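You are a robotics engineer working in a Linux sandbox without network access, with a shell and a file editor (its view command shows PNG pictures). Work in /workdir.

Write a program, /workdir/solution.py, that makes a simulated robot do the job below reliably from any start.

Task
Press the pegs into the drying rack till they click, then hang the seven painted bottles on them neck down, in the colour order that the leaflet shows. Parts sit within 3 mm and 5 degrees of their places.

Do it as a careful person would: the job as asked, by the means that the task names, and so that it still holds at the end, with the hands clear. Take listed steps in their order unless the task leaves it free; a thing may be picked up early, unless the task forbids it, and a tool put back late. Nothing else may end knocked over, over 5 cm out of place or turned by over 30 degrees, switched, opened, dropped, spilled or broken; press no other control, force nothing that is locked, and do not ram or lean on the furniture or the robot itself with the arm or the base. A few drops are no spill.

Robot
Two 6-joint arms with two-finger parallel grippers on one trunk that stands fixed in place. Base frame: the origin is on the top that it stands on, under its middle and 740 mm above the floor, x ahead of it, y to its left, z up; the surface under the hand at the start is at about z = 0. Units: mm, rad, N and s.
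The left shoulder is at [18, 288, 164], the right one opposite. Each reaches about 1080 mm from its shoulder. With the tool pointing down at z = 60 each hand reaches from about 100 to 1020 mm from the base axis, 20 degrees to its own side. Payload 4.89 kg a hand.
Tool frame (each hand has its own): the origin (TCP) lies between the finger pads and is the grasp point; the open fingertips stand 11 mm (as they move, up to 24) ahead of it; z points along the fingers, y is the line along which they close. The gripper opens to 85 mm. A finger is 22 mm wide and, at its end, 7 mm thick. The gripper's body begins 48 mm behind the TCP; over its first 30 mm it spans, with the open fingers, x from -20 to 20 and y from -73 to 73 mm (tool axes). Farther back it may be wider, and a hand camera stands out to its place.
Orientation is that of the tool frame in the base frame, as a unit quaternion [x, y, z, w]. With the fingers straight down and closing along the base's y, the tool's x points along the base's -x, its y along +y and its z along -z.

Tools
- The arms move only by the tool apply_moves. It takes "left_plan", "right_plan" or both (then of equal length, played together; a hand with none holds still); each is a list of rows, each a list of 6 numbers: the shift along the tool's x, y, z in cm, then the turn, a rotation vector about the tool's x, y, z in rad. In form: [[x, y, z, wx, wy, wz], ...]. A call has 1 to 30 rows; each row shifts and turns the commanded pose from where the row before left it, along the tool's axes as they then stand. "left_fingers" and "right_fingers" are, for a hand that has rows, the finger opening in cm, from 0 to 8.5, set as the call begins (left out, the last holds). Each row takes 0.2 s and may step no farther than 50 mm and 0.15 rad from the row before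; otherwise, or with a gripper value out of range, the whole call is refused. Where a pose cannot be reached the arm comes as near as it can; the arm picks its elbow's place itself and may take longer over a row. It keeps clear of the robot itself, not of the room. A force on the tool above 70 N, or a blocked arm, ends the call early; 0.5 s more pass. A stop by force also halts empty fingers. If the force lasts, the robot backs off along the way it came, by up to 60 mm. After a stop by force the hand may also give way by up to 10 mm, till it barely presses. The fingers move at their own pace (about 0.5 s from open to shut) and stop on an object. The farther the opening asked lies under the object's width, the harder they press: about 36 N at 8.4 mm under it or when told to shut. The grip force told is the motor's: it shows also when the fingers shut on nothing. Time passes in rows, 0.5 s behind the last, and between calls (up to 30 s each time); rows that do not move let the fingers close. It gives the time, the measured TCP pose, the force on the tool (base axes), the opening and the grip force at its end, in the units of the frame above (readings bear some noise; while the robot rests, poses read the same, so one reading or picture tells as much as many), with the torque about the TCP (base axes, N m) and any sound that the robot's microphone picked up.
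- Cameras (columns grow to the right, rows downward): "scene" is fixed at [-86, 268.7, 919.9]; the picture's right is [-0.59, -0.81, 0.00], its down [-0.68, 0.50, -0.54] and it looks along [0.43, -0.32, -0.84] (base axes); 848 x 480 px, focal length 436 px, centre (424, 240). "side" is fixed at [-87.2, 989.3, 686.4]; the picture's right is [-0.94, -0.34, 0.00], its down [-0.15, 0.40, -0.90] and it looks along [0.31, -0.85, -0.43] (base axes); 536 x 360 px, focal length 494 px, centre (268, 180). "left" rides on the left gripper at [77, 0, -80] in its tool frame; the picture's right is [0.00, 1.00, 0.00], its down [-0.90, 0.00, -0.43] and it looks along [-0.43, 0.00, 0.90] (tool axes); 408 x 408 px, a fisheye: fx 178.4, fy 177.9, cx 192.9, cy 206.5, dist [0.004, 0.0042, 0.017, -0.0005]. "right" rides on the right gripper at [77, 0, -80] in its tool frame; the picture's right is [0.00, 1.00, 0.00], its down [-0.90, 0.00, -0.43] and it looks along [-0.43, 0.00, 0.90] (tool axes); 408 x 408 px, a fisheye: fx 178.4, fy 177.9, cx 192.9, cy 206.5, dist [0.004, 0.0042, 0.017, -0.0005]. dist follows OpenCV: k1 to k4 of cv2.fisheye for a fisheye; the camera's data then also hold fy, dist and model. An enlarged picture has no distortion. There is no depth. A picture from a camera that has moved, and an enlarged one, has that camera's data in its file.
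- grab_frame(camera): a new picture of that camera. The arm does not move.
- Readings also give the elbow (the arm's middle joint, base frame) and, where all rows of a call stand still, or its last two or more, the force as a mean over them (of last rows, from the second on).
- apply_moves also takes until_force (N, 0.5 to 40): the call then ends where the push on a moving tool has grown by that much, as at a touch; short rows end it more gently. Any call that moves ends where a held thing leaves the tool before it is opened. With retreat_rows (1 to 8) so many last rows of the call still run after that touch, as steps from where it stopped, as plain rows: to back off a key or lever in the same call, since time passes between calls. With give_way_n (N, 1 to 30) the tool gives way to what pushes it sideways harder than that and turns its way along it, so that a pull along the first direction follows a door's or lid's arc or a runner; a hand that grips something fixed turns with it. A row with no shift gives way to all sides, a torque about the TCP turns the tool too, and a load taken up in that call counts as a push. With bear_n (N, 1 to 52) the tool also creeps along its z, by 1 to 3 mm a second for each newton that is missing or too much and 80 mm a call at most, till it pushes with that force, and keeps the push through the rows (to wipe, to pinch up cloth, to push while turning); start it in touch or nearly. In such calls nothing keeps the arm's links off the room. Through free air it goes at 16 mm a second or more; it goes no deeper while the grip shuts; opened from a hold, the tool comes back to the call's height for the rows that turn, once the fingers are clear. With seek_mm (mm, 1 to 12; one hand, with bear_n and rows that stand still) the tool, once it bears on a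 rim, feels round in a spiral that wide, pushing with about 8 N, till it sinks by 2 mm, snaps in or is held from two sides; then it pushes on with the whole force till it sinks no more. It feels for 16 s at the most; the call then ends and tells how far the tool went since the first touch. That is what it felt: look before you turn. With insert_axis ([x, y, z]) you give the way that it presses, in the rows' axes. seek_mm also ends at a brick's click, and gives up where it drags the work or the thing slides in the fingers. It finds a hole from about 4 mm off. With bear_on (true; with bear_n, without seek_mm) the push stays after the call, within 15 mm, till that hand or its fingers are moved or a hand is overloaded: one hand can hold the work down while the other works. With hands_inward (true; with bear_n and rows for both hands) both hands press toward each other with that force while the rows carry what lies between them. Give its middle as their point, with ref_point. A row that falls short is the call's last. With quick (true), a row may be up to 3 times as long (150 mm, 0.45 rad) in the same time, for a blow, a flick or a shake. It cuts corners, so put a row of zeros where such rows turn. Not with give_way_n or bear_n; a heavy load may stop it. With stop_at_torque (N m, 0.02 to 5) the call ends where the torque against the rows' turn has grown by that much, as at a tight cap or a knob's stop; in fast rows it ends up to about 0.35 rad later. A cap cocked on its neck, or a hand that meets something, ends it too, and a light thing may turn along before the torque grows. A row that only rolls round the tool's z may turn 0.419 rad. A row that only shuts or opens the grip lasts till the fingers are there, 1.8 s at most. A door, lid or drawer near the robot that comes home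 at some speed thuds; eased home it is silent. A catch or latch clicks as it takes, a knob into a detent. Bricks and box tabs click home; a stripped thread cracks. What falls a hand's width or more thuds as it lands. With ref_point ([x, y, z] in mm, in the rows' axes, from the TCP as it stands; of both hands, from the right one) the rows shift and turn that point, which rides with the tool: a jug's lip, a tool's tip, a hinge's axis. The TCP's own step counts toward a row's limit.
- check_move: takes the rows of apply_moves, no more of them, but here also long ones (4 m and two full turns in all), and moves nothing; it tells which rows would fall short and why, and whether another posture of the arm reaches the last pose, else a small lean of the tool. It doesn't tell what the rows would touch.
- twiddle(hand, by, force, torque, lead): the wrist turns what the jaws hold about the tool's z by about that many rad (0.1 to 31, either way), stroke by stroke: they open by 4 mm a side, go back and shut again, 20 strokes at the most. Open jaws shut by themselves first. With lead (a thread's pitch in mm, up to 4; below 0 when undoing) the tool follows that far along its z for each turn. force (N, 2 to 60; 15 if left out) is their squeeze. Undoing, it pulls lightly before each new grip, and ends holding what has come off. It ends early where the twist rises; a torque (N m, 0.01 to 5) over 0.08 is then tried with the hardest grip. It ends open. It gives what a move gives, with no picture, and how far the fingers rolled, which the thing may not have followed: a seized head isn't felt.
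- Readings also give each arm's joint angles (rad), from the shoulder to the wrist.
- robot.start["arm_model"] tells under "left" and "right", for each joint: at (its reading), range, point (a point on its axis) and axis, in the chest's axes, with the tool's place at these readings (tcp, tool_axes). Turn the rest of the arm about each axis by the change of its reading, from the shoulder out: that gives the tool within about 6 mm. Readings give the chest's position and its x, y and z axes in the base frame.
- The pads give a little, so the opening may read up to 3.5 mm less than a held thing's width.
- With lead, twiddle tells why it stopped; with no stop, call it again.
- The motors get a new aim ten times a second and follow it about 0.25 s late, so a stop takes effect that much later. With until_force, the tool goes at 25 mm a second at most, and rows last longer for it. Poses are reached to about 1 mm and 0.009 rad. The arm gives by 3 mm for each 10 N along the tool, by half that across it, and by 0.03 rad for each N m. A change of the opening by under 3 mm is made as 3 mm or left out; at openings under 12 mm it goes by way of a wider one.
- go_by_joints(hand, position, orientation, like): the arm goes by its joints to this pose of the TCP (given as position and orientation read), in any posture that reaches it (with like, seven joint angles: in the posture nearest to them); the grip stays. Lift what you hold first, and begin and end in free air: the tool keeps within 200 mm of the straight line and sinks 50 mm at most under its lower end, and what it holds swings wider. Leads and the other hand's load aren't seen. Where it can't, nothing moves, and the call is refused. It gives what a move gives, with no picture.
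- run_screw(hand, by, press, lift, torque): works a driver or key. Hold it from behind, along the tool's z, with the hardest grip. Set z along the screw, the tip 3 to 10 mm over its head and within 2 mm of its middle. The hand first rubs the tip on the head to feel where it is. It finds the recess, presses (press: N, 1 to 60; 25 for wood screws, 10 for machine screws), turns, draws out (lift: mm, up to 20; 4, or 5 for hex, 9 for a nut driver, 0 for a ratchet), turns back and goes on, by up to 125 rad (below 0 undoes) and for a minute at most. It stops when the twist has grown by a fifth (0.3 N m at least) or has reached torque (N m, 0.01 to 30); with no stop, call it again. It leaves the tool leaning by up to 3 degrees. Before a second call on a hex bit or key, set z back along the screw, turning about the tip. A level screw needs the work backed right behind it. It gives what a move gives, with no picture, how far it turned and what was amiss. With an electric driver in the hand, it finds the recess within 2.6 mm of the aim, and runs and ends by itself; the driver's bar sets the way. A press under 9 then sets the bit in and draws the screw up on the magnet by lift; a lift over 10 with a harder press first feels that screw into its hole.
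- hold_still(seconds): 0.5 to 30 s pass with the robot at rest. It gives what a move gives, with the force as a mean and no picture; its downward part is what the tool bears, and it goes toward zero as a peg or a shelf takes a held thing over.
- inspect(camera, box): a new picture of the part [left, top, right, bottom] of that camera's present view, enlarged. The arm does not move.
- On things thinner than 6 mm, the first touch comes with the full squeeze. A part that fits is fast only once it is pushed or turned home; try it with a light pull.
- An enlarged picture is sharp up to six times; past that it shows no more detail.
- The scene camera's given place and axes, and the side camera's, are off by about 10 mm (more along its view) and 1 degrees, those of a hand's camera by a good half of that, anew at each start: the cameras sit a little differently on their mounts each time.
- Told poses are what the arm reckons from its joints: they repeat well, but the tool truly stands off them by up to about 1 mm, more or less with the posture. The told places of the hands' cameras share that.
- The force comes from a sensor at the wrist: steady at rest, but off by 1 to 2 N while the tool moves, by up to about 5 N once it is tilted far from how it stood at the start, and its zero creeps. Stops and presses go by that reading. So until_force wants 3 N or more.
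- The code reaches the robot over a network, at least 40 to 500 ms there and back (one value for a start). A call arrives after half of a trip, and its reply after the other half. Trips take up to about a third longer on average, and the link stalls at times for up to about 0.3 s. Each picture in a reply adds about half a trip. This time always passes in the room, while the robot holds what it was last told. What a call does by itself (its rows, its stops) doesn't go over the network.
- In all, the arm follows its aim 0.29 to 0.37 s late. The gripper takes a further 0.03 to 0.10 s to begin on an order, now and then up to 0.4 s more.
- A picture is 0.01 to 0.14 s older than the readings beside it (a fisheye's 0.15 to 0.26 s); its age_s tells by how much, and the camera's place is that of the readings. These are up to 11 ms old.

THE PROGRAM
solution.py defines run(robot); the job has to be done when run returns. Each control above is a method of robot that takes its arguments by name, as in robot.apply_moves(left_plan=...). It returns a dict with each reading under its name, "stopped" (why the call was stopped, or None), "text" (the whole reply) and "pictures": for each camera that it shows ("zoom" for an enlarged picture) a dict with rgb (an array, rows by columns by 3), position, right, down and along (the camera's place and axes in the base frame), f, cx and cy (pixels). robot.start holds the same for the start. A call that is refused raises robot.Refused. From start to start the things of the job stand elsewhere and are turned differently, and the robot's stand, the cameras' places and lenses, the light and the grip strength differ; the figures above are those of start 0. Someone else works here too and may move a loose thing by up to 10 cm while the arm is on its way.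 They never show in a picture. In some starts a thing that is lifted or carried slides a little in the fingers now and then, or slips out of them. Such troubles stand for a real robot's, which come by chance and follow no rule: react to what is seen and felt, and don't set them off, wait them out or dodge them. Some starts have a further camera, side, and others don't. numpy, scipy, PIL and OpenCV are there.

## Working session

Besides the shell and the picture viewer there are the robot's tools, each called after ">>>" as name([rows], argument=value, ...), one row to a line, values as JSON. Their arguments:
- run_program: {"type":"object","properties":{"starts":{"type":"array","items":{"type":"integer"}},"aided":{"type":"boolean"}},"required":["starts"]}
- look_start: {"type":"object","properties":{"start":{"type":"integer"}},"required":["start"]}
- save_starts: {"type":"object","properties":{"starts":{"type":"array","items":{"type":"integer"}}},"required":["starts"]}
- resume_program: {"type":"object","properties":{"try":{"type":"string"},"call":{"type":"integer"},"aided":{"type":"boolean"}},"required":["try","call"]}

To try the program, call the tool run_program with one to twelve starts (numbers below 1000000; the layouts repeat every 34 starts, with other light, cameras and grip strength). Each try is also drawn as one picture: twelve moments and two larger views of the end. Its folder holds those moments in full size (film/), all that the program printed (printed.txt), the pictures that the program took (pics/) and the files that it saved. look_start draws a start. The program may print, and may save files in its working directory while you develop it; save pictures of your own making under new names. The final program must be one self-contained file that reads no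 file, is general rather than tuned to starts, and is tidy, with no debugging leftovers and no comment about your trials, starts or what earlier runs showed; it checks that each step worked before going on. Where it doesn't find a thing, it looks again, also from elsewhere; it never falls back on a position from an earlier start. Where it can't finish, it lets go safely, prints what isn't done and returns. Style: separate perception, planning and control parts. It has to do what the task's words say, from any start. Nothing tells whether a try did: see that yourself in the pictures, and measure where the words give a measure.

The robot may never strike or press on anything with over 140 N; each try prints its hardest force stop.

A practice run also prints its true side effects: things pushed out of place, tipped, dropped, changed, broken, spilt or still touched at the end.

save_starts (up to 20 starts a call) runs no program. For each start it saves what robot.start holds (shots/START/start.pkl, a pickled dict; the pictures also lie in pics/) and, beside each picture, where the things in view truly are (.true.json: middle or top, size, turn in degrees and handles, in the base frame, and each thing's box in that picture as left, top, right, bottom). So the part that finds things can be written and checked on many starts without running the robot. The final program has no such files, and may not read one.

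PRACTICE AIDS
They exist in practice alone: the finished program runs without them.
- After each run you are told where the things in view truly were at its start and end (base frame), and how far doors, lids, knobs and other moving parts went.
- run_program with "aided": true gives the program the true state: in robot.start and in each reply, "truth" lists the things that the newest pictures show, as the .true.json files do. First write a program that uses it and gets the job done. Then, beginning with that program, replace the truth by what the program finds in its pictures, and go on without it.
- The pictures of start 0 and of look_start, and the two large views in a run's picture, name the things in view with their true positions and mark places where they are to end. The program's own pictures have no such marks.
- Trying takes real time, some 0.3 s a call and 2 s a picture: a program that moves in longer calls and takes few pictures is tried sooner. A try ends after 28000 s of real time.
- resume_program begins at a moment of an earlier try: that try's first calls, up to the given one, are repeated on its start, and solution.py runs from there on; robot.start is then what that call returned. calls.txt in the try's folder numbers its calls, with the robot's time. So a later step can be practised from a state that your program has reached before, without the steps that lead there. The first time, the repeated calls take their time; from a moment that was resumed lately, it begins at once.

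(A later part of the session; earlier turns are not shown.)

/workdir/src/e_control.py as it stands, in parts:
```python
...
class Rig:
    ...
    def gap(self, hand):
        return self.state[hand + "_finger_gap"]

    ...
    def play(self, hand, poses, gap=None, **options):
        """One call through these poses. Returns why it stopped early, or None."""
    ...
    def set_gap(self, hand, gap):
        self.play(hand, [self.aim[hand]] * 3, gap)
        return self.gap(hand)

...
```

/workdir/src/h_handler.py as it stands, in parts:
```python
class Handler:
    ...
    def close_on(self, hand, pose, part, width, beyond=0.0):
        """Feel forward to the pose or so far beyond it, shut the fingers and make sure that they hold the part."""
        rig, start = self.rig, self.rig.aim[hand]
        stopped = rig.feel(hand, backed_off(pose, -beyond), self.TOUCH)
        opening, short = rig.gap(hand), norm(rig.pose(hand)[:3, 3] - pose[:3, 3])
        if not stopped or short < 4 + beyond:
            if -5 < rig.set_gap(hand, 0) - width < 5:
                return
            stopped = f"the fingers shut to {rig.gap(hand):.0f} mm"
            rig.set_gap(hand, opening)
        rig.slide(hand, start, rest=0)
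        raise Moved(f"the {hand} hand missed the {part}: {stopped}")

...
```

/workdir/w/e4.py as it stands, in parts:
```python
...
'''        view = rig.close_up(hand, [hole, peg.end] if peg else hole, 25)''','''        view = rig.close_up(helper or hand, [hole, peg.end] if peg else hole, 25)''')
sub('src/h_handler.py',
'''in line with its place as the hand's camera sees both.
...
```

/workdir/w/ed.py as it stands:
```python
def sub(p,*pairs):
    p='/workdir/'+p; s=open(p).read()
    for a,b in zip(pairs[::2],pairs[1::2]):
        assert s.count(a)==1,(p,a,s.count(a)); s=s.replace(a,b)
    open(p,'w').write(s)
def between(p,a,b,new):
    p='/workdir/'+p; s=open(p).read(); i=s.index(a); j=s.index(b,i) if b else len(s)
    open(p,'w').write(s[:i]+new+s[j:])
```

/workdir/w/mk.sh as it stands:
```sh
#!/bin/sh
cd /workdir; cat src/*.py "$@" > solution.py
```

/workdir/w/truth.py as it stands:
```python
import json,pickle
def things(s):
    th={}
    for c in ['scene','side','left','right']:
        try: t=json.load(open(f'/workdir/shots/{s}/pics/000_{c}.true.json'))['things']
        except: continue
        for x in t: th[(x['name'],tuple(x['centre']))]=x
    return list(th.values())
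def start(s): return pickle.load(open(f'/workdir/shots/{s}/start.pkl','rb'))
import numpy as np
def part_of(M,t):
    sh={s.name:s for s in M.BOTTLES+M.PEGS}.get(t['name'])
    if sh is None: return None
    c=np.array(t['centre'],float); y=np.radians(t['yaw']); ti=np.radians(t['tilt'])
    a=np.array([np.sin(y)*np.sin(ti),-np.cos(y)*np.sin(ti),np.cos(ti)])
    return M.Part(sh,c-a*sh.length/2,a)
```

```bash
cd /workdir; cat src/e_control.py; cat src/j_job.py
```

```text
# ======================================================================================
# Control: moves, grips and pictures
# ======================================================================================

class Dropped(Trouble):
    """What a hand held has left it."""


class Blocked(Trouble):
    """An arm finds no way to where it is wanted."""

    weight = 1


class Moved(Trouble):
    """Something is not where it was seen before."""


class Lacking(Moved):
    """A wanted part is not found, or no hand can get at it."""

    weight = 8


def other_hand(hand):
    return HANDS[1 - HANDS.index(hand)]


def eased_shares(length):
    """Shares of a move that is so many full rows long, reached row by row with a soft start and end."""
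    count = 1
    while True:
        index = np.arange(count)
        speed = np.minimum(np.minimum(0.35 * (index + 1), 0.09 * (count - index) ** 1.7), 1)
        if speed.sum() >= length:
            return np.cumsum(speed) / speed.sum()
        count += 1


class Rig:
    """The robot's controls in terms of poses and postures, with the newest readings."""

    ROW_SHIFT, ROW_TURN, ROW_JOINT, MOST_ROWS = 44.0, 0.135, 0.16, 30

    def __init__(self, robot):
        self.robot, self.state = robot, robot.start
        chest = np.array(self.state["chest position"])
        self.arms = {hand: Arm(self.state["arm_model"][hand], chest) for hand in HANDS}
        self.aim = {hand: self.pose(hand) for hand in HANDS}
        self.load = {hand: None for hand in HANDS}
        self.trims = {hand: Trim() for hand in HANDS}
        self.lens = {hand: View(self.state["pictures"][hand], hand, Trim(), NO_BALLS) for hand in HANDS}
        self.told_mount = {hand: np.linalg.inv(self.pose(hand)) @ self.lens[hand].told for hand in HANDS}

    def pose(self, hand):
        pose = np.eye(4)
        pose[:3, :3] = Rotation.from_quat(self.state[hand + "_orientation"]).as_matrix()
        pose[:3, 3] = self.state[hand + "_position"]
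        return pose

    def height_over(self, hand, pose):
        return self.pose(hand)[2, 3] - pose[2, 3]

    def joints(self, hand):
        return np.array(self.state[hand + "_joint angles"])[Arm.MOVING]

    def gap(self, hand):
        return self.state[hand + "_finger_gap"]

    def force(self, hand):
        return np.array(self.state.get(hand + "_mean force", self.state[hand + "_wrist_force"]))

    def mount(self, hand):
        """The pose of the hand's camera in its tool frame."""
        return self.told_mount[hand] @ self.trims[hand].mount

    def bulk(self, hand, gap=None):
        """The arm as it is, or as wide as it gets when the fingers go to that opening."""
        return Bulk(self.arms[hand], np.clip(max(self.gap(hand), gap or 0), 0, 85), self.load[hand])

    def balls(self, hand):
        return self.bulk(hand).balls(self.joints(hand))

    def held(self, hand):
        """The hand's load where it is in the room."""
        return self.load[hand].moved(self.pose(hand))

    def rows(self, hand, poses):
        poses = [self.aim[hand]] + list(poses)
        return [(step_between(a, b) * [0.1, 0.1, 0.1, 1, 1, 1]).tolist() for a, b in zip(poses, poses[1:])]

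    def play(self, hand, poses, gap=None, **options):
        """One call through these poses. Returns why it stopped early, or None."""
        if gap is not None:
            options[hand + "_fingers"] = float(np.clip(gap, 0, 85)) / 10
        try:
            self.state = self.robot.apply_moves(**{hand + "_plan": self.rows(hand, poses)}, **options)
        except self.robot.Refused as refusal:
            raise Blocked(f"a move was refused: {refusal}") from None
        stopped = self.state["stopped"]
        self.aim[hand] = self.pose(hand) if stopped else poses[-1]
        return stopped

    def run_along(self, hand, pose_at, length, rest, gap=None):
        """Play a move, given as a function of its share done, that is so many full rows long. After rows of rest the
        arm has settled, and its next move is reckoned from where it is measured to be."""
        pieces = int(length / (self.MOST_ROWS - 8 - rest)) + 1
        for piece in range(pieces):
            poses = [pose_at((piece + share) / pieces) for share in eased_shares(length / pieces)]
            stopped = self.play(hand, poses + poses[-1:] * (rest if piece == pieces - 1 else 0), gap)
            if stopped:
                return stopped
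        if rest:
            self.aim[hand] = self.pose(hand)
        return None

    def would_reach(self, hand, way):
        """Ask the robot whether it would go through these postures without falling short."""
        done = np.r_[0, np.cumsum(travel(way[:-1], way[1:]) + 1e-6)]
        shares = np.linspace(0, done[-1], self.MOST_ROWS + 1)[1:]
        poses = self.arms[hand].pose(np.stack([np.interp(shares, done, joint) for joint in np.transpose(way)], 1))
        try:
            return "fall short" not in self.robot.check_move(**{hand + "_plan": self.rows(hand, poses)})["text"]
        except self.robot.Refused:
            return False

    def follow(self, hand, way, gap=None, pace=1.0):
        """Go through these postures. Returns why it stopped early, or None."""
        arm = self.arms[hand]
        dense = np.concatenate([np.linspace(a, b, 40)[1:] for a, b in zip(way, way[1:])])
        dense = np.r_[[way[0]], dense]
        poses = arm.pose(dense)
        turns = Rotation.from_matrix(poses[:-1, :3, :3].transpose(0, 2, 1) @ poses[1:, :3, :3]).magnitude()
        effort = np.max([norm(np.diff(poses[:, :3, 3], axis=0)) / self.ROW_SHIFT, turns / self.ROW_TURN,
                         np.abs(np.diff(dense, axis=0)).max(1) / self.ROW_JOINT], 0) / pace + 1e-9
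        done = np.r_[0, np.cumsum(effort)]

        def pose_at(share):
            return arm.pose([np.interp(share * done[-1], done, joint) for joint in dense.T])

        return self.run_along(hand, pose_at, done[-1], 1, gap)

    def slide(self, hand, goal, speed=120.0, gap=None, rest=1):
        """Go straight to a pose, at most so many mm a second. Returns why it stopped early, or None."""
        start = self.aim[hand]
        step = step_between(start, goal)
        length = max(norm(step[:3]) / min(0.2 * speed, self.ROW_SHIFT), norm(step[3:]) / (0.7 * self.ROW_TURN))
        return self.run_along(hand, lambda share: start @ pose_from_vector(share * step), length, rest, gap)

    def feel(self, hand, goal, force, step=4.0):
        """Go slowly and straight toward a pose till the push has grown by that force. Returns why it stopped, or None."""
        start = self.aim[hand]
        way = step_between(start, goal)
        count = int(np.clip(np.ceil(norm(way[:3]) / step), 1, self.MOST_ROWS))
        return self.play(hand, [start @ pose_from_vector(way * (i + 1) / count) for i in range(count)], until_force=force)

    def press(self, hand, force, seconds):
        """Push along the fingers with that force. Tells whether something was heard to snap in."""
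        self.play(hand, [self.aim[hand]] * round(seconds / 0.2), bear_n=force)
        self.aim[hand] = backed_off(self.pose(hand), -0.3 * norm(self.force(hand)))
        return any(sound in self.state["text"].partition("heard")[2] for sound in ("snap", "click"))

    def weigh(self, hand):
        """The force with which the resting tool is pulled down."""
        self.play(hand, [self.aim[hand]] * 3)
        return -self.force(hand)[2]

    def set_gap(self, hand, gap):
        self.play(hand, [self.aim[hand]] * 3, gap)
        return self.gap(hand)

    def swing(self, hand, q):
        """Go to a posture by the joints, which may pass singular postures."""
        pose = self.arms[hand].pose(q)
        self.state = self.robot.go_by_joints(hand=hand, position=pose[:3, 3].tolist(), like=np.insert(q, 2, 0).tolist(),
                                             orientation=Rotation.from_matrix(pose[:3, :3]).as_quat().tolist())
        self.aim[hand] = self.pose(hand)

    def view_of(self, picture, camera):
        balls = np.concatenate([self.balls(hand) for hand in HANDS])
        return View(picture, camera, self.trims[camera], np.r_[balls[balls[:, 4] != LOAD, :4], TRUNK])

    def picture(self, camera):
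        return self.view_of(self.robot.grab_frame(camera=camera)["pictures"][camera], camera)

    def close_up(self, hand, points, border=10.0):
        """An enlarged picture by a hand's camera that holds these points and so many mm around them."""
        lens, camera = self.lens[hand], self.pose(hand) @ self.mount(hand)
        points = np.atleast_2d(points)
        pixels = lens.project(points, camera)
        pad = (border * lens.focal[0] / norm(points - camera[:3, 3]))[:, None]
        low, high = (pixels - pad).min(0), (pixels + pad).max(0)
        middle, half = np.clip((low + high) / 2, 50, lens.size - 50), np.clip((high - low) / 2, 22, 125)
        box = np.r_[np.maximum(middle - half, 0), np.minimum(middle + half, lens.size)].round().astype(int).tolist()
        return self.view_of(self.robot.inspect(camera=hand, box=box)["pictures"]["zoom"], hand)


# ======================================================================================
# The job
# ======================================================================================

class Job:
    """Does the steps in the leaflet's order, and gets over what goes wrong on the way."""

    PATIENCE = 36

    def __init__(self, robot):
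        self.rig, self.bench = Rig(robot), Bench()
        self.mover = Mover(self.rig, self.bench)
        self.scout = Scout(self.rig, self.mover, self.bench)
        self.handler = Handler(self.rig, self.mover, self.scout, self.bench)
        self.stale, self.rehung = False, Counter()

    def holders(self):
        return [hand for hand in HANDS if self.rig.load[hand] is not None]

    def goals(self):
        """By place, what is to go into the rack next: first all pegs, the long ones ahead, then the bottles."""
        bench, places = self.bench, range(len(HOLES))
        return ({index: bench.seated_peg(index) for index in places if index not in bench.pegs}
                or {index: bench.hung_bottle(index) for index in places if index not in bench.bottles})

    def next_errand(self):
        """A place and an errand for it. What stands in a shoulder's way is taken first, and put there last; an arm
        works close to the robot itself only where nothing else is left to do."""
        rig, bench, options = self.rig, self.bench, []
        for (index, goal), caution in itertools.product(self.goals().items(), (0, -10, -20)):
            parts = [part for part in bench.loose if (part.shape, part.colour) == (goal.shape, goal.colour)]
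            clears = any(in_shoulders_way(part, rig.arms) for part in parts)
            options.append(((in_shoulders_way(goal, rig.arms), -caution, not clears), index, goal, parts, caution))
        for _, index, goal, parts, caution in sorted(options, key=lambda option: option[0]):
            errand = choose_errand(goal, parts, rig.arms, {hand: rig.joints(hand) for hand in HANDS}, self.mover.room(), caution)
            if errand:
                return index, errand
        for arm in rig.arms.values():
            arm.failed.clear()
        bench.snags.clear()
        for part in [part for option in options for part in option[3] if part.lying and part.shape in BOTTLES][:1]:
            self.handler.roll_free(part)
        raise Lacking("no part that is wanted next is in reach")

    def deliver(self, index, errand):
        """Get the held part into its place; if that keeps failing, set it down."""
        handler, mount, patience = self.handler, errand.mount, self.PATIENCE / 3
        while patience > 0:
            try:
                if self.rig.load[mount.hand] is None:
                    handler.pass_on(errand.pick.hand, mount.grip, mount.raised)
                return (handler.plant_peg if errand.part.shape in PEGS else handler.hang_bottle)(mount.hand, index)
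            except Trouble as trouble:
                if not self.holders():
                    self.bench.doubtful.add(index)
                    raise
                print(f"Trying again: {trouble}.")
                patience -= trouble.weight
                if not isinstance(trouble, Blocked):
                    self.mover.clear_hands()
                    self.scout.look_at_rack()
        raise Trouble(f"the {errand.part} does not get to its place")

    def take_stock(self):
        """After a mishap: see whether a part has ended up in its place, and find the loose ones afresh."""
        bench = self.bench
        self.mover.clear_hands()
        views = self.scout.look_at_rack()
        for index in bench.doubtful:
            if index not in bench.pegs:
                for peg in standing_pegs(views, bench.seated_peg(index).foot[None]):
                    bench.pegs[index] = replace(peg, shape=PEG_FOR[index], foot=peg.foot + self.handler.PROUD * Z)
            elif index in bench.clicked and index not in bench.bottles and self.scout.hanging_at(views, index):
                bench.bottles[index] = bench.hung_bottle(index)
        bench.doubtful.clear()
        self.scout.search()
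        self.stale = False

    def check_bottles(self):
        """Tell whether every bottle is seen to hang right. One that does not is to be hung anew."""
        bench, views = self.bench, self.scout.look_at_rack()
        if not views:
            raise Blocked("no camera gets a sight of the rack")
        hanging = {index: self.scout.hanging_at(views, index) for index in bench.bottles}
        for index, seen in hanging.items():
            if seen is None:
                del bench.bottles[index]
                bench.doubtful.add(index)
                self.stale = True
        for index, seen in () if self.stale else hanging.items():
            goal = bench.hung_bottle(index)
            if not self.rehung[index] and (norm((seen.middle - goal.middle)[:2]) > 2.6 or angle_between(seen.axis, goal.axis) > 0.08):
                self.rehung[index] += 1
                bench.loose.append(seen)
                del bench.bottles[index]
                bench.doubtful.add(index)
                break
        return len(bench.bottles) == len(HOLES)

    def advance(self):
        """Do the next step. Tells whether the job is done."""
        bench = self.bench
        for hand in self.holders():
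            self.handler.set_down(hand)
        if self.stale:
            self.take_stock()
        self.mover.limit_pans()
        for index in bench.pegs.keys() - bench.clicked:
            self.handler.press_peg(index)
        if not self.goals():
            return self.check_bottles()
        index, errand = self.next_errand()
        self.handler.take(errand.part, errand.pick)
        self.mover.limit_pans()
        self.deliver(index, errand)
        return False

    def work(self):
        """Go on step by step. Setbacks wear the patience down, and each further part in its place restores it."""
        self.scout.survey()
        patience, most = self.PATIENCE, 0
        while patience > 0:
            try:
                if self.advance():
                    return
            except Trouble as trouble:
                print(f"Setback: {trouble}.")
                self.stale |= isinstance(trouble, (Dropped, Moved))
                patience -= trouble.weight
            done = len(self.bench.clicked) + len(self.bench.bottles)
            if done > most:
                patience, most = self.PATIENCE, done
        raise Trouble("there were too many setbacks in a row")

    def wind_up(self):
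        """Set down what is still held, take the hands away, and tell what is not done."""
        try:
            for hand in self.holders():
                self.handler.set_down(hand)
            self.mover.clear_hands()
        except Trouble as trouble:
            print(f"The hands are not clear: {trouble}.")
        undone = [f"the {shape.name} for place {index + 1} is not pressed home"
                  for index, shape in enumerate(PEG_FOR) if index not in self.bench.clicked]
        undone += [f"the {shape.name} for place {index + 1} is not hung"
                   for index, shape in enumerate(BOTTLE_FOR) if index not in self.bench.bottles]
        print("Not done: " + "; ".join(undone) + "." if undone else "All pegs are pressed home and all bottles hang.")


def run(robot):
    job = Job(robot)
    try:
        job.work()
    except Exception as error:
        print(f"Stopping: {error}.")
    job.wind_up()
```

```bash
cd /workdir; ls runs | tail -22; grep -n "^ *38[2-6]" runs/030_start2059/calls.txt | cut -c1-400; grep -il "stopped" runs/027_*/calls.txt | head -3; head -5 runs/027_start2085/calls.txt | cut -c1-300
```

```text
026_start2072
027_start2074
027_start2075
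027_start2076
027_start2077
027_start2078
027_start2079
027_start2082
027_start2083
027_start2084
027_start2085
027_start2086
027_start2088
028_start2074
029_start2085
030_start2051
030_start2059
030_start2063
030_start2066
030_start2071
030_start2074
030_start2088
382:382 624.4 s apply_moves
383:383 628.2 s apply_moves
384:384 629.1 s apply_moves
385:385 632.0 s apply_moves
386:386 632.1 s inspect
1 0.1 s check_move
2 2.7 s apply_moves
3 2.8 s inspect
4 3.0 s inspect
5 3.2 s inspect
```

```bash
cd /workdir; python - <<'E'
import sys; sys.path.insert(0,'w')
from ed import sub
sub('src/h_handler.py','''            if -5 < rig.set_gap(hand, 0) - width < 5:
                return
            stopped = f"the fingers shut to {rig.gap(hand):.0f} mm"
            rig.set_gap(hand, opening)
''','''            stopped = rig.set_gap(hand, 0)
            if not stopped and abs(rig.gap(hand) - width) < 5:
                return
            stopped = stopped or f"the fingers shut to {rig.gap(hand):.0f} mm"
            rig.set_gap(hand, opening)
''')
sub('src/e_control.py','''        self.play(hand, [self.aim[hand]] * 3, gap)
        return self.gap(hand)
''','''        """Move the fingers alone. Returns why they were halted, or None."""
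        return self.play(hand, [self.aim[hand]] * 3, gap)
''')
E
grep -n "set_gap" src/*.py; cat src/f_mover.py; diff <(cat src/*.py) w/solution_027.py
```

```text
src/e_control.py:170:    def set_gap(self, hand, gap):
src/h_handler.py:18:            stopped = rig.set_gap(hand, 0)
src/h_handler.py:22:            rig.set_gap(hand, opening)
src/h_handler.py:30:        rig.set_gap(hand, rig.gap(hand) + 2 * play + 1)


class Mover:
    """Takes the arms through the room, one at a time; the other one makes way where it has to."""

    def __init__(self, rig, bench):
        self.rig, self.bench = rig, bench

    def room(self, hand=None):
        """The room as it is known now; for a hand, with the other arm where it stands."""
        return Room(self.bench.parts, self.bench.obstacles(), hand and self.rig.balls(other_hand(hand)))

    def limit_pans(self):
        """Keep the shoulders off the parts that stand near them."""
        for hand, arm in self.rig.arms.items():
            arm.pans = free_pans(self.rig.bulk(hand), self.rig.joints(hand), self.bench.parts)

    def guard_shoulders(self):
        """While it is not known where the parts are, keep the shoulders from swinging any farther over the table."""
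        for hand, arm in self.rig.arms.items():
            arm.pans = (max(min(self.rig.joints(hand)[0], 0) - 0.02, arm.pans[0]), arm.pans[1])

    def check(self, stopped=None):
        for holder, load in self.rig.load.items():
            if load is not None and self.rig.gap(holder) < 4:
                self.rig.load[holder] = None
                raise Dropped(f"the {load} has left the {holder} hand")
        if stopped:
            raise Moved(f"a move was stopped: {stopped}")

    def travel(self, hand, goal, later=(), gap=None):
        """Go to a posture if there is a free way to it and on through the later ones, and tell whether there was."""
        rig = self.rig
        for caution in (0, 25):
            way = find_way(rig.bulk(hand, gap), rig.joints(hand), goal, replace(self.room(hand), caution=caution))
            if way is None:
                return False
            if rig.would_reach(hand, np.array([*way, *later])):
                break
        else:
            return False
        self.check(rig.follow(hand, way, gap, pace=1.0 if rig.load[hand] is None else 0.8))
        miss = step_between(rig.pose(hand), rig.arms[hand].pose(goal))
        if norm(miss[:3]) > 8 or norm(miss[3:]) > 0.04:
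            rig.arms[hand].failed.append(goal)
            raise Blocked(f"the {hand} arm fell short of its goal")
        return True

    def make_way(self, hand, balls, anyway):
        """Park an arm if it stands in the way of these balls. Tells False if it finds no way to do so."""
        rig, bulk = self.rig, self.rig.bulk(hand)
        if bulk.gap_to(rig.joints(hand), balls) > 55 and not anyway:
            return True
        places = parking_postures(np.clip(rig.joints(hand)[5], -2, 2))
        places = places[slack(bulk, places, self.room(hand), PASSING) >= 0]
        worth = np.interp([bulk.gap_to(q, balls) for q in places], (-200, 45, 120), (-10000, 0, 700))
        return any(travel(rig.joints(hand), q) < 10 or self.travel(hand, q)
                   for q in places[np.argsort(travel(rig.joints(hand), places) - worth)])

    def go(self, hand, goal, later=(), gap=None, load=None):
        """Go to a posture. The other arm also makes way for the later postures, in which the hand may get that load;
        where this arm hems it in, this one steps aside first."""
        rig, other = self.rig, other_hand(hand)
        bulk = Bulk(rig.arms[hand], rig.bulk(hand, gap).gap, load or rig.load[hand])
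        passed = np.concatenate([rig.bulk(hand).balls(q) for q in np.linspace(rig.joints(hand), goal, 6)[2:]])
        working = np.concatenate([bulk.balls(q) for q in (goal, *later)])
        for anyway in (False, True):
            if not self.make_way(other, np.r_[passed, working], anyway) and anyway:
                self.make_way(hand, rig.balls(other), True)
                self.make_way(other, np.r_[passed, working], True)
            if rig.bulk(other).gap_to(rig.joints(other), working) > 10 and self.travel(hand, goal, later, gap):
                return
        rig.arms[hand].failed.append(goal)
        raise Blocked(f"there is no free way for the {hand} arm")

    def rise(self, hand, height):
        """Lift the hand straight up to that height, or as near to it as the arm reaches."""
        rig = self.rig
        start = rig.aim[hand]
        poses = [shifted(start, up * Z) for up in np.linspace(height - start[2, 3], 0, 8, endpoint=False) if up > 0]
        for pose in poses:
            if rig.arms[hand].ease(rig.arms[hand].joints(pose)) >= 0:
                return self.check(rig.slide(hand, pose, 200, rest=0))

    def clear_hands(self):
        """Lift both hands over all that stands on the table."""
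        for hand in HANDS:
            self.rise(hand, 330)

    def unfold(self, hand):
        """Bring an arm that stands in a posture of another kind into the elbow-up one."""
        rig = self.rig
        for goal in parking_postures(0.0)[[7, 9, 11]]:
            if rig.arms[hand].ease(rig.joints(hand)) >= 0:
                return
            way = find_way(rig.bulk(hand), rig.joints(hand), goal, self.room(hand), singular_too=True) or []
            try:
                for a, b in zip(way, way[1:]):
                    for q in np.linspace(a, b, int(travel(a, b) / 350) + 2)[1:]:
                        rig.swing(hand, q)
            except rig.robot.Refused:
                continue

    def sights(self, hands, target, distances, leans, merit, room):
        """Yields hands and free postures whose camera has the target in sight, by the merit of the sight less the way
        there. The merit is a function of the tool poses and the lines of sight."""
        rig, options = self.rig, []
        for hand in hands:
            poses, lines = sight_poses(rig.mount(hand), target, distances, leans)
            q = rig.arms[hand].joints(poses)
            worth = merit(poses, lines) - travel(rig.joints(hand), q) + 400 * np.minimum(rig.arms[hand].ease(q), 0.25)
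            options += [(worth[i], hand, q[i]) for i in np.flatnonzero((rig.arms[hand].ease(q) >= 0) & np.isfinite(worth))]
        bulks = {hand: rig.bulk(hand) for hand in hands}
        other = np.zeros((0, 5)) if room.other is None else room.other[room.other[:, 4] != LOAD]
        for _, hand, q in sorted(options, key=lambda option: -option[0]):
            balls, eye = bulks[hand].balls(q), (rig.arms[hand].pose(q) @ rig.mount(hand))[:3, 3]
            if slack(bulks[hand], q, room, PASSING)[0] >= 0 and not hidden(eye, target, np.r_[balls[balls[:, 4] < BODY], other]):
                yield hand, q

    def look_from(self, hands, target, distances, leans, merit):
        """Aim the camera of one of these hands at the target. Returns the hand, or None."""
        for hand, q in itertools.islice(self.sights(hands, target, distances, leans, merit, self.room()), 3):
            try:
                self.go(hand, q)
                return hand
            except Blocked:
                continue
        return None

    def look_past(self, hand, target, distances, leans, merit):
        """Aim a hand's camera at the target while the other arm stays where it is. Returns the hand, or None."""
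        sights = self.sights([hand], target, distances, leans, merit, replace(self.room(hand), caution=20))
        return hand if any(self.travel(hand, q) for _, q in itertools.islice(sights, 3)) else None
178,179c178
<     the places where a peg has clicked, those at which it is in doubt what is there, and boxes around the spots at
<     which the fingers have failed to get at a fallen peg."""
---
>     the places where a peg has clicked, and those at which it is in doubt what is there."""
190d188
<     snags: list = field(default_factory=list)
224,228d221
<     def holder_box(self, margin=0.0):
<         along = self.slots[-1] - self.slots[0]
<         return (pose_of(self.slots.mean(0) * [1, 1, 0] + HOLDER_TOP / 2 * Z, along, Z),
<                 np.array([norm(along) / 2 + 24, HOLDER_WIDTH / 2, HOLDER_TOP / 2]) + margin)
< 
236c229,231
<             boxes.append(self.holder_box())
---
>             along = self.slots[-1] - self.slots[0]
>             boxes.append((pose_of(self.slots.mean(0) * [1, 1, 0] + HOLDER_TOP / 2 * Z, along, Z),
>                           np.array([norm(along) / 2 + 24, HOLDER_WIDTH / 2, HOLDER_TOP / 2])))
244,245c239
<         """The fixtures and the snags; till the leaflet is found, also all the room that things on the table and the
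<         wall may take."""
---
>         """The fixtures; till the leaflet is found, also all the room that things on the table and the wall may take."""
248c242
<         return self.fixtures() + self.snags + (unknown if self.plan is None else [])
---
>         return self.fixtures() + (unknown if self.plan is None else [])
1814,1815c1808,1809
<         """Move the fingers alone. Returns why they were halted, or None."""
<         return self.play(hand, [self.aim[hand]] * 3, gap)
---
>         self.play(hand, [self.aim[hand]] * 3, gap)
>         return self.gap(hand)
1925,1929d1918
<     def clear_hands(self):
<         """Lift both hands over all that stands on the table."""
<         for hand in HANDS:
<             self.rise(hand, 330)
< 
2029d2017
<         mover.clear_hands()
2121,2122c2109
<         """The lacking pegs, as far as they are found. What looks like one in these views is looked at from near by,
<         but for the holder's own long edges."""
---
>         """The lacking pegs, as far as they are found. What looks like one in these views is looked at from near by."""
2124d2110
<         room = replace(room, boxes=[*room.boxes, self.bench.holder_box(14)])
2234,2235c2220
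<             stopped = rig.set_gap(hand, 0)
<             if not stopped and abs(rig.gap(hand) - width) < 5:
---
>             if -5 < rig.set_gap(hand, 0) - width < 5:
2237c2222
<             stopped = stopped or f"the fingers shut to {rig.gap(hand):.0f} mm"
---
>             stopped = f"the fingers shut to {rig.gap(hand):.0f} mm"
2256,2262c2241
<         try:
<             self.close_on(hand, pose, part, reach.grip.width, 8 * part.fallen_peg)
<         except Moved:
<             if part.fallen_peg:
<                 tips = backed_off(pose, -fingertip_reach(reach.opening))
<                 self.bench.snags.append((tips, np.array([4, reach.opening / 2 + 7, 12])))
<             raise
---
>         self.close_on(hand, pose, part, reach.grip.width, 8 * part.fallen_peg)
2446c2425
<     PATIENCE = 36
---
>     PATIENCE = 24
2478d2456
<         bench.snags.clear()
2485c2463
<         handler, mount, patience = self.handler, errand.mount, self.PATIENCE / 3
---
>         handler, mount, patience = self.handler, errand.mount, self.PATIENCE / 2
2498c2476
<                     self.mover.clear_hands()
---
>                     self.clear_hands()
2505c2483
<         self.mover.clear_hands()
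---
>         self.clear_hands()
2572a2551,2554
>     def clear_hands(self):
>         for hand in HANDS:
>             self.mover.rise(hand, 330)
> 
2578c2560
<             self.mover.clear_hands()
---
>             self.clear_hands()
```

```bash
cd /workdir; cat w/dev.py | head -70; grep -n -i "stop" runs/030_start2059/printed.txt | cut -c1-250 | head -20
```

```text
# ---- development logging ----
import pickle,contextlib,traceback,sys,time
_run=run
def run(robot):
    LOG=[]; J=[]; np.set_printoptions(suppress=True,precision=1,linewidth=250)
    def T(): return round(J[0].rig.state['time'])
    ji=Job.__init__
    def init(s,r): ji(s,r); J.append(s)
    Job.__init__=init
    vo=Rig.view_of
    def view_of(s,pic,cam):
        v=vo(s,pic,cam); f=sys._getframe(); names=[]
        while f: names.append(f.f_code.co_name); f=f.f_back
        tag=[n for n in names if n in('overview','trim_cameras','read_leaflet','second_look','confirm','measure_load','sight_place','look_at_rack')]
        tag={'overview':'tile','trim_cameras':'cal','measure_load':'load'}.get(tag[0],tag[0]) if tag else ''
        LOG.append(dict(tag=tag,camera=cam,rgb=v.rgb,told=v.told,focal=v.focal,centre=v.centre,dist=v.dist,balls=v.balls.astype(np.float32),tcp=s.pose(cam),tcps={h:s.pose(h) for h in HANDS},time=s.state['time'],gap=s.gap(cam),
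            held={h:(p.shape.name,p.foot,p.axis) for h in HANDS if s.load[h] is not None for p in [s.held(h)]},
            parts=[(p.shape.name,p.foot,p.axis,p.colour) for p in J[0].bench.parts],truth=s.last_truth))
        return v
    Rig.view_of=view_of; Rig.last_truth=None
    class R:
        def __getattr__(s,k):
            f=getattr(robot,k)
            if k not in('inspect','grab_frame'): return f
            def g(**a):
                r=f(**a); Rig.last_truth=r.get('truth'); return r
            return g
    def near(p):
        ts=[t for t in Rig.last_truth or [] if t['name']==p.shape.name]
        if not ts: return ''
        t=min(ts,key=lambda t:norm(t['centre']-p.middle)); return f" err {p.middle-t['centre']} tilt {np.degrees(angle_between(p.axis,Z)):.1f}/{t['tilt']}"
    def wrap(owner,name,say):
        f=owner[name] if isinstance(owner,dict) else getattr(owner,name)
        def g(*a,**k):
            r=f(*a,**k); m=say(r,*a,**k)
            if m: print(T(),name,m)
            return r
        owner.__setitem__(name,g) if isinstance(owner,dict) else setattr(owner,name,g)
    G=globals(); last={}
    wrap(G,'refit',lambda r,*a,**k:last.update(fit=r[1]))
    wrap(G,'fit_outline',lambda r,*a,**k:last.update(out=r))
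    cs=lambda f:f'c{f.clarity:.2f}/{f.seen:.1f}'
    wrap(G,'calibrate',lambda r,*a:f'{r[0][:3,3]} {np.degrees(np.arctan2(r[0][1,0],r[0][0,0])):.2f} {r[1]}')
    wrap(G,'fit_load',lambda r,V,p,t:f'{len(V)} {cs(r[1])} foot {(r[0].foot-p.foot)@t[:3,:3]} end {(r[0].end-p.end)@t[:3,:3]}'+near(r[0]))
    wrap(Scout,'search',lambda r,s,*a:f'{s.bench.order} missing {[(k[0].name,k[1]) for k in s.bench.missing()]} '+str([(str(p),p.middle.round().tolist(),'L'*int(p.lying)) for p in s.bench.loose if p.shape in BOTTLES or p.lying]))
    wrap(Scout,'confirm',lambda r,s,h,p:f'{cs(last["fit"])} {r.middle-p.middle}'+near(r))
    wrap(Scout,'sight_place',lambda r,s,h,i,*a:f'{a} {cs(last["out"])} {r@s.rig.pose(h)[:3,:3]}')
    wrap(Scout,'hanging_at',lambda r,s,V,i:f'{i} {cs(last["fit"])} '+(f'{r} {r.middle-s.bench.hung_bottle(i).middle}'+near(r) if r else 'none'))
    wrap(Job,'next_errand',lambda r,s:f'==== {r[0]} {r[1].part} {r[1].part.middle.round()} {r[1].pick.hand} {r[1].pick.grip.height:.0f} {r[1].pick.grip.load.axis} > {r[1].mount.hand} {r[1].mount.grip.load.axis}')
    wrap(Rig,'feel',lambda r,s,h,g,f,**k:f'short {(g[:3,3]-s.pose(h)[:3,3])@g[:3,:3]} F {s.force(h)} rot {1000*step_between(s.pose(h),g)[3:]}' if r else '')
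    wrap(Rig,'press',lambda r,s,h,*a:f'{r} z {s.pose(h)[2,3]-24:.1f} F {s.force(h)}')
    wrap(Rig,'weigh',lambda r,s,h:f'{r:.1f}')
    wrap(Rig,'would_reach',lambda r,s,h,w:'' if r else f'NO {h} {np.round(w[-1],2).tolist()}')
    wrap(G,'rack_move',lambda r,V,rack,c:f'{cs(last["out"])} '+('none' if r is None else f'{(r@rack)[:3,3]} by {(r@rack-rack)[:3,3]}'))
    wrap(Handler,'set_down',lambda r,s,h:'done')
    with open('out.txt','w',buffering=1) as f, contextlib.redirect_stdout(f):
        try: _run(R())
        except Exception: traceback.print_exc(file=f)
        print('END',T())
    B=J[0].bench
    pickle.dump(dict(log=LOG,rack=B.rack,plan=B.plan,slots=B.slots,order=B.order,trims={h:(t.mount,t.tint) for h,t in J[0].rig.trims.items()}),open('log.pkl','wb'))
    print('\n'.join(l[:160] for l in open('out.txt').read().split('\n') if l and not l[0].isdigit())[-900:])
```

```bash
cd /workdir; w/mk.sh; python -c "import ast,sys; ast.parse(open('solution.py').read())"; awk 'length>135' solution.py | wc -l; python -m pyflakes solution.py 2>&1 | head; grep -n "open(\|pickle\|truth\|imwrite\|\.save(" solution.py; grep -n "print(" solution.py; cd w; timeout 500 python t9.py 3 2>&1 | tail -8
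```

```text
0
python3.13: No module named pyflakes
2495:                print(f"Trying again: {trouble}.")
2565:                print(f"Setback: {trouble}.")
2580:            print(f"The hands are not clear: {trouble}.")
2585:        print("Not done: " + "; ".join(undone) + "." if undone else "All pegs are pressed home and all bottles hang.")
2593:        print(f"Stopping: {error}.")
3 766 288 22 [5, 5, 3] OK
```

```bash
cd /workdir; cp solution.py w/solution_031.py; md5sum solution.py
```

```text
985113a0bc0de4cdc0a66c8180b06452  solution.py
```

>>> run_program(starts=[2059], aided=true)

```text
start 2059: the program ran to its end; ended at 922 s after 536 calls; force stops 0; side effects: none; picture: runs/031_start2059/film.png
truly, at the start (base frame, mm): mini bottle middle [250.0, -66.0, 59.0], turned -90.0 degrees; mini bottle middle [142.0, -270.0, 20.0], turned -89.0 degrees; mini bottle middle [217.0, 101.0, 59.0], turned -53.0 degrees; mini bottle middle [280.0, 19.0, 59.0], turned -176.0 degrees; cordial bottle middle [396.0, -132.0, 74.0], turned -169.0 degrees; cordial bottle middle [407.0, 58.0, 74.0], turned 120.0 degrees; cordial bottle middle [460.0, -238.0, 65.0], turned -114.0 degrees; short peg middle [460.0, 101.0, 80.0], turned -90.0 degrees; short peg middle [460.0, 17.0, 80.0], turned -90.0 degrees; short peg middle [460.0, -25.0, 80.0], turned -90.0 degrees; short peg middle [460.0, -151.0, 80.0], turned -90.0 degrees; long peg middle [460.0, 59.0, 95.0], turned -90.0 degrees; long peg middle [460.0, -67.0, 95.0], turned -90.0 degrees; long peg middle [460.0, -109.0, 95.0], turned -90.0 degrees; drying rack leaflet middle [605.0, 150.0, 133.0], turned -90.0 degrees; fingertip dauber middle [432.0, 475.0, 50.0], turned -90.0 degrees
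truly, at the end (base frame, mm): mini bottle middle [244.0, 210.0, 98.0], turned -91.0 degrees; mini bottle middle [244.0, 350.0, 98.0], turned 98.0 degrees; mini bottle middle [245.0, 279.0, 98.0], turned -46.0 degrees; mini bottle middle [244.0, 420.0, 98.0], turned 162.0 degrees; cordial bottle middle [316.0, 386.0, 113.0], turned 20.0 degrees; cordial bottle middle [315.0, 315.0, 113.0], turned 90.0 degrees; cordial bottle middle [316.0, 245.0, 113.0], turned -36.0 degrees; short peg middle [244.0, 210.0, 75.0], turned -77.0 degrees; short peg middle [244.0, 420.0, 75.0], turned -120.0 degrees; short peg middle [244.0, 350.0, 75.0], turned -58.0 degrees; short peg middle [244.0, 280.0, 75.0], turned -41.0 degrees; long peg middle [316.0, 385.0, 90.0], turned -38.0 degrees; long peg middle [316.0, 315.0, 90.0], turned -45.0 degrees; long peg middle [316.0, 245.0, 90.0], turned -61.0 degrees; drying rack middle [280.0, 315.0, 14.0], turned -90.0 degrees; bottle board middle [350.0, -24.0, 22.0], turned -90.0 degrees
Setback: the blue mini bottle has left the left hand.
All pegs are pressed home and all bottles hang.
```

```bash
cd /workdir; md5sum solution.py w/solution_031.py; ls runs | tail -4
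```

```text
985113a0bc0de4cdc0a66c8180b06452  solution.py
985113a0bc0de4cdc0a66c8180b06452  w/solution_031.py
030_start2071
030_start2074
030_start2088
031_start2059
```

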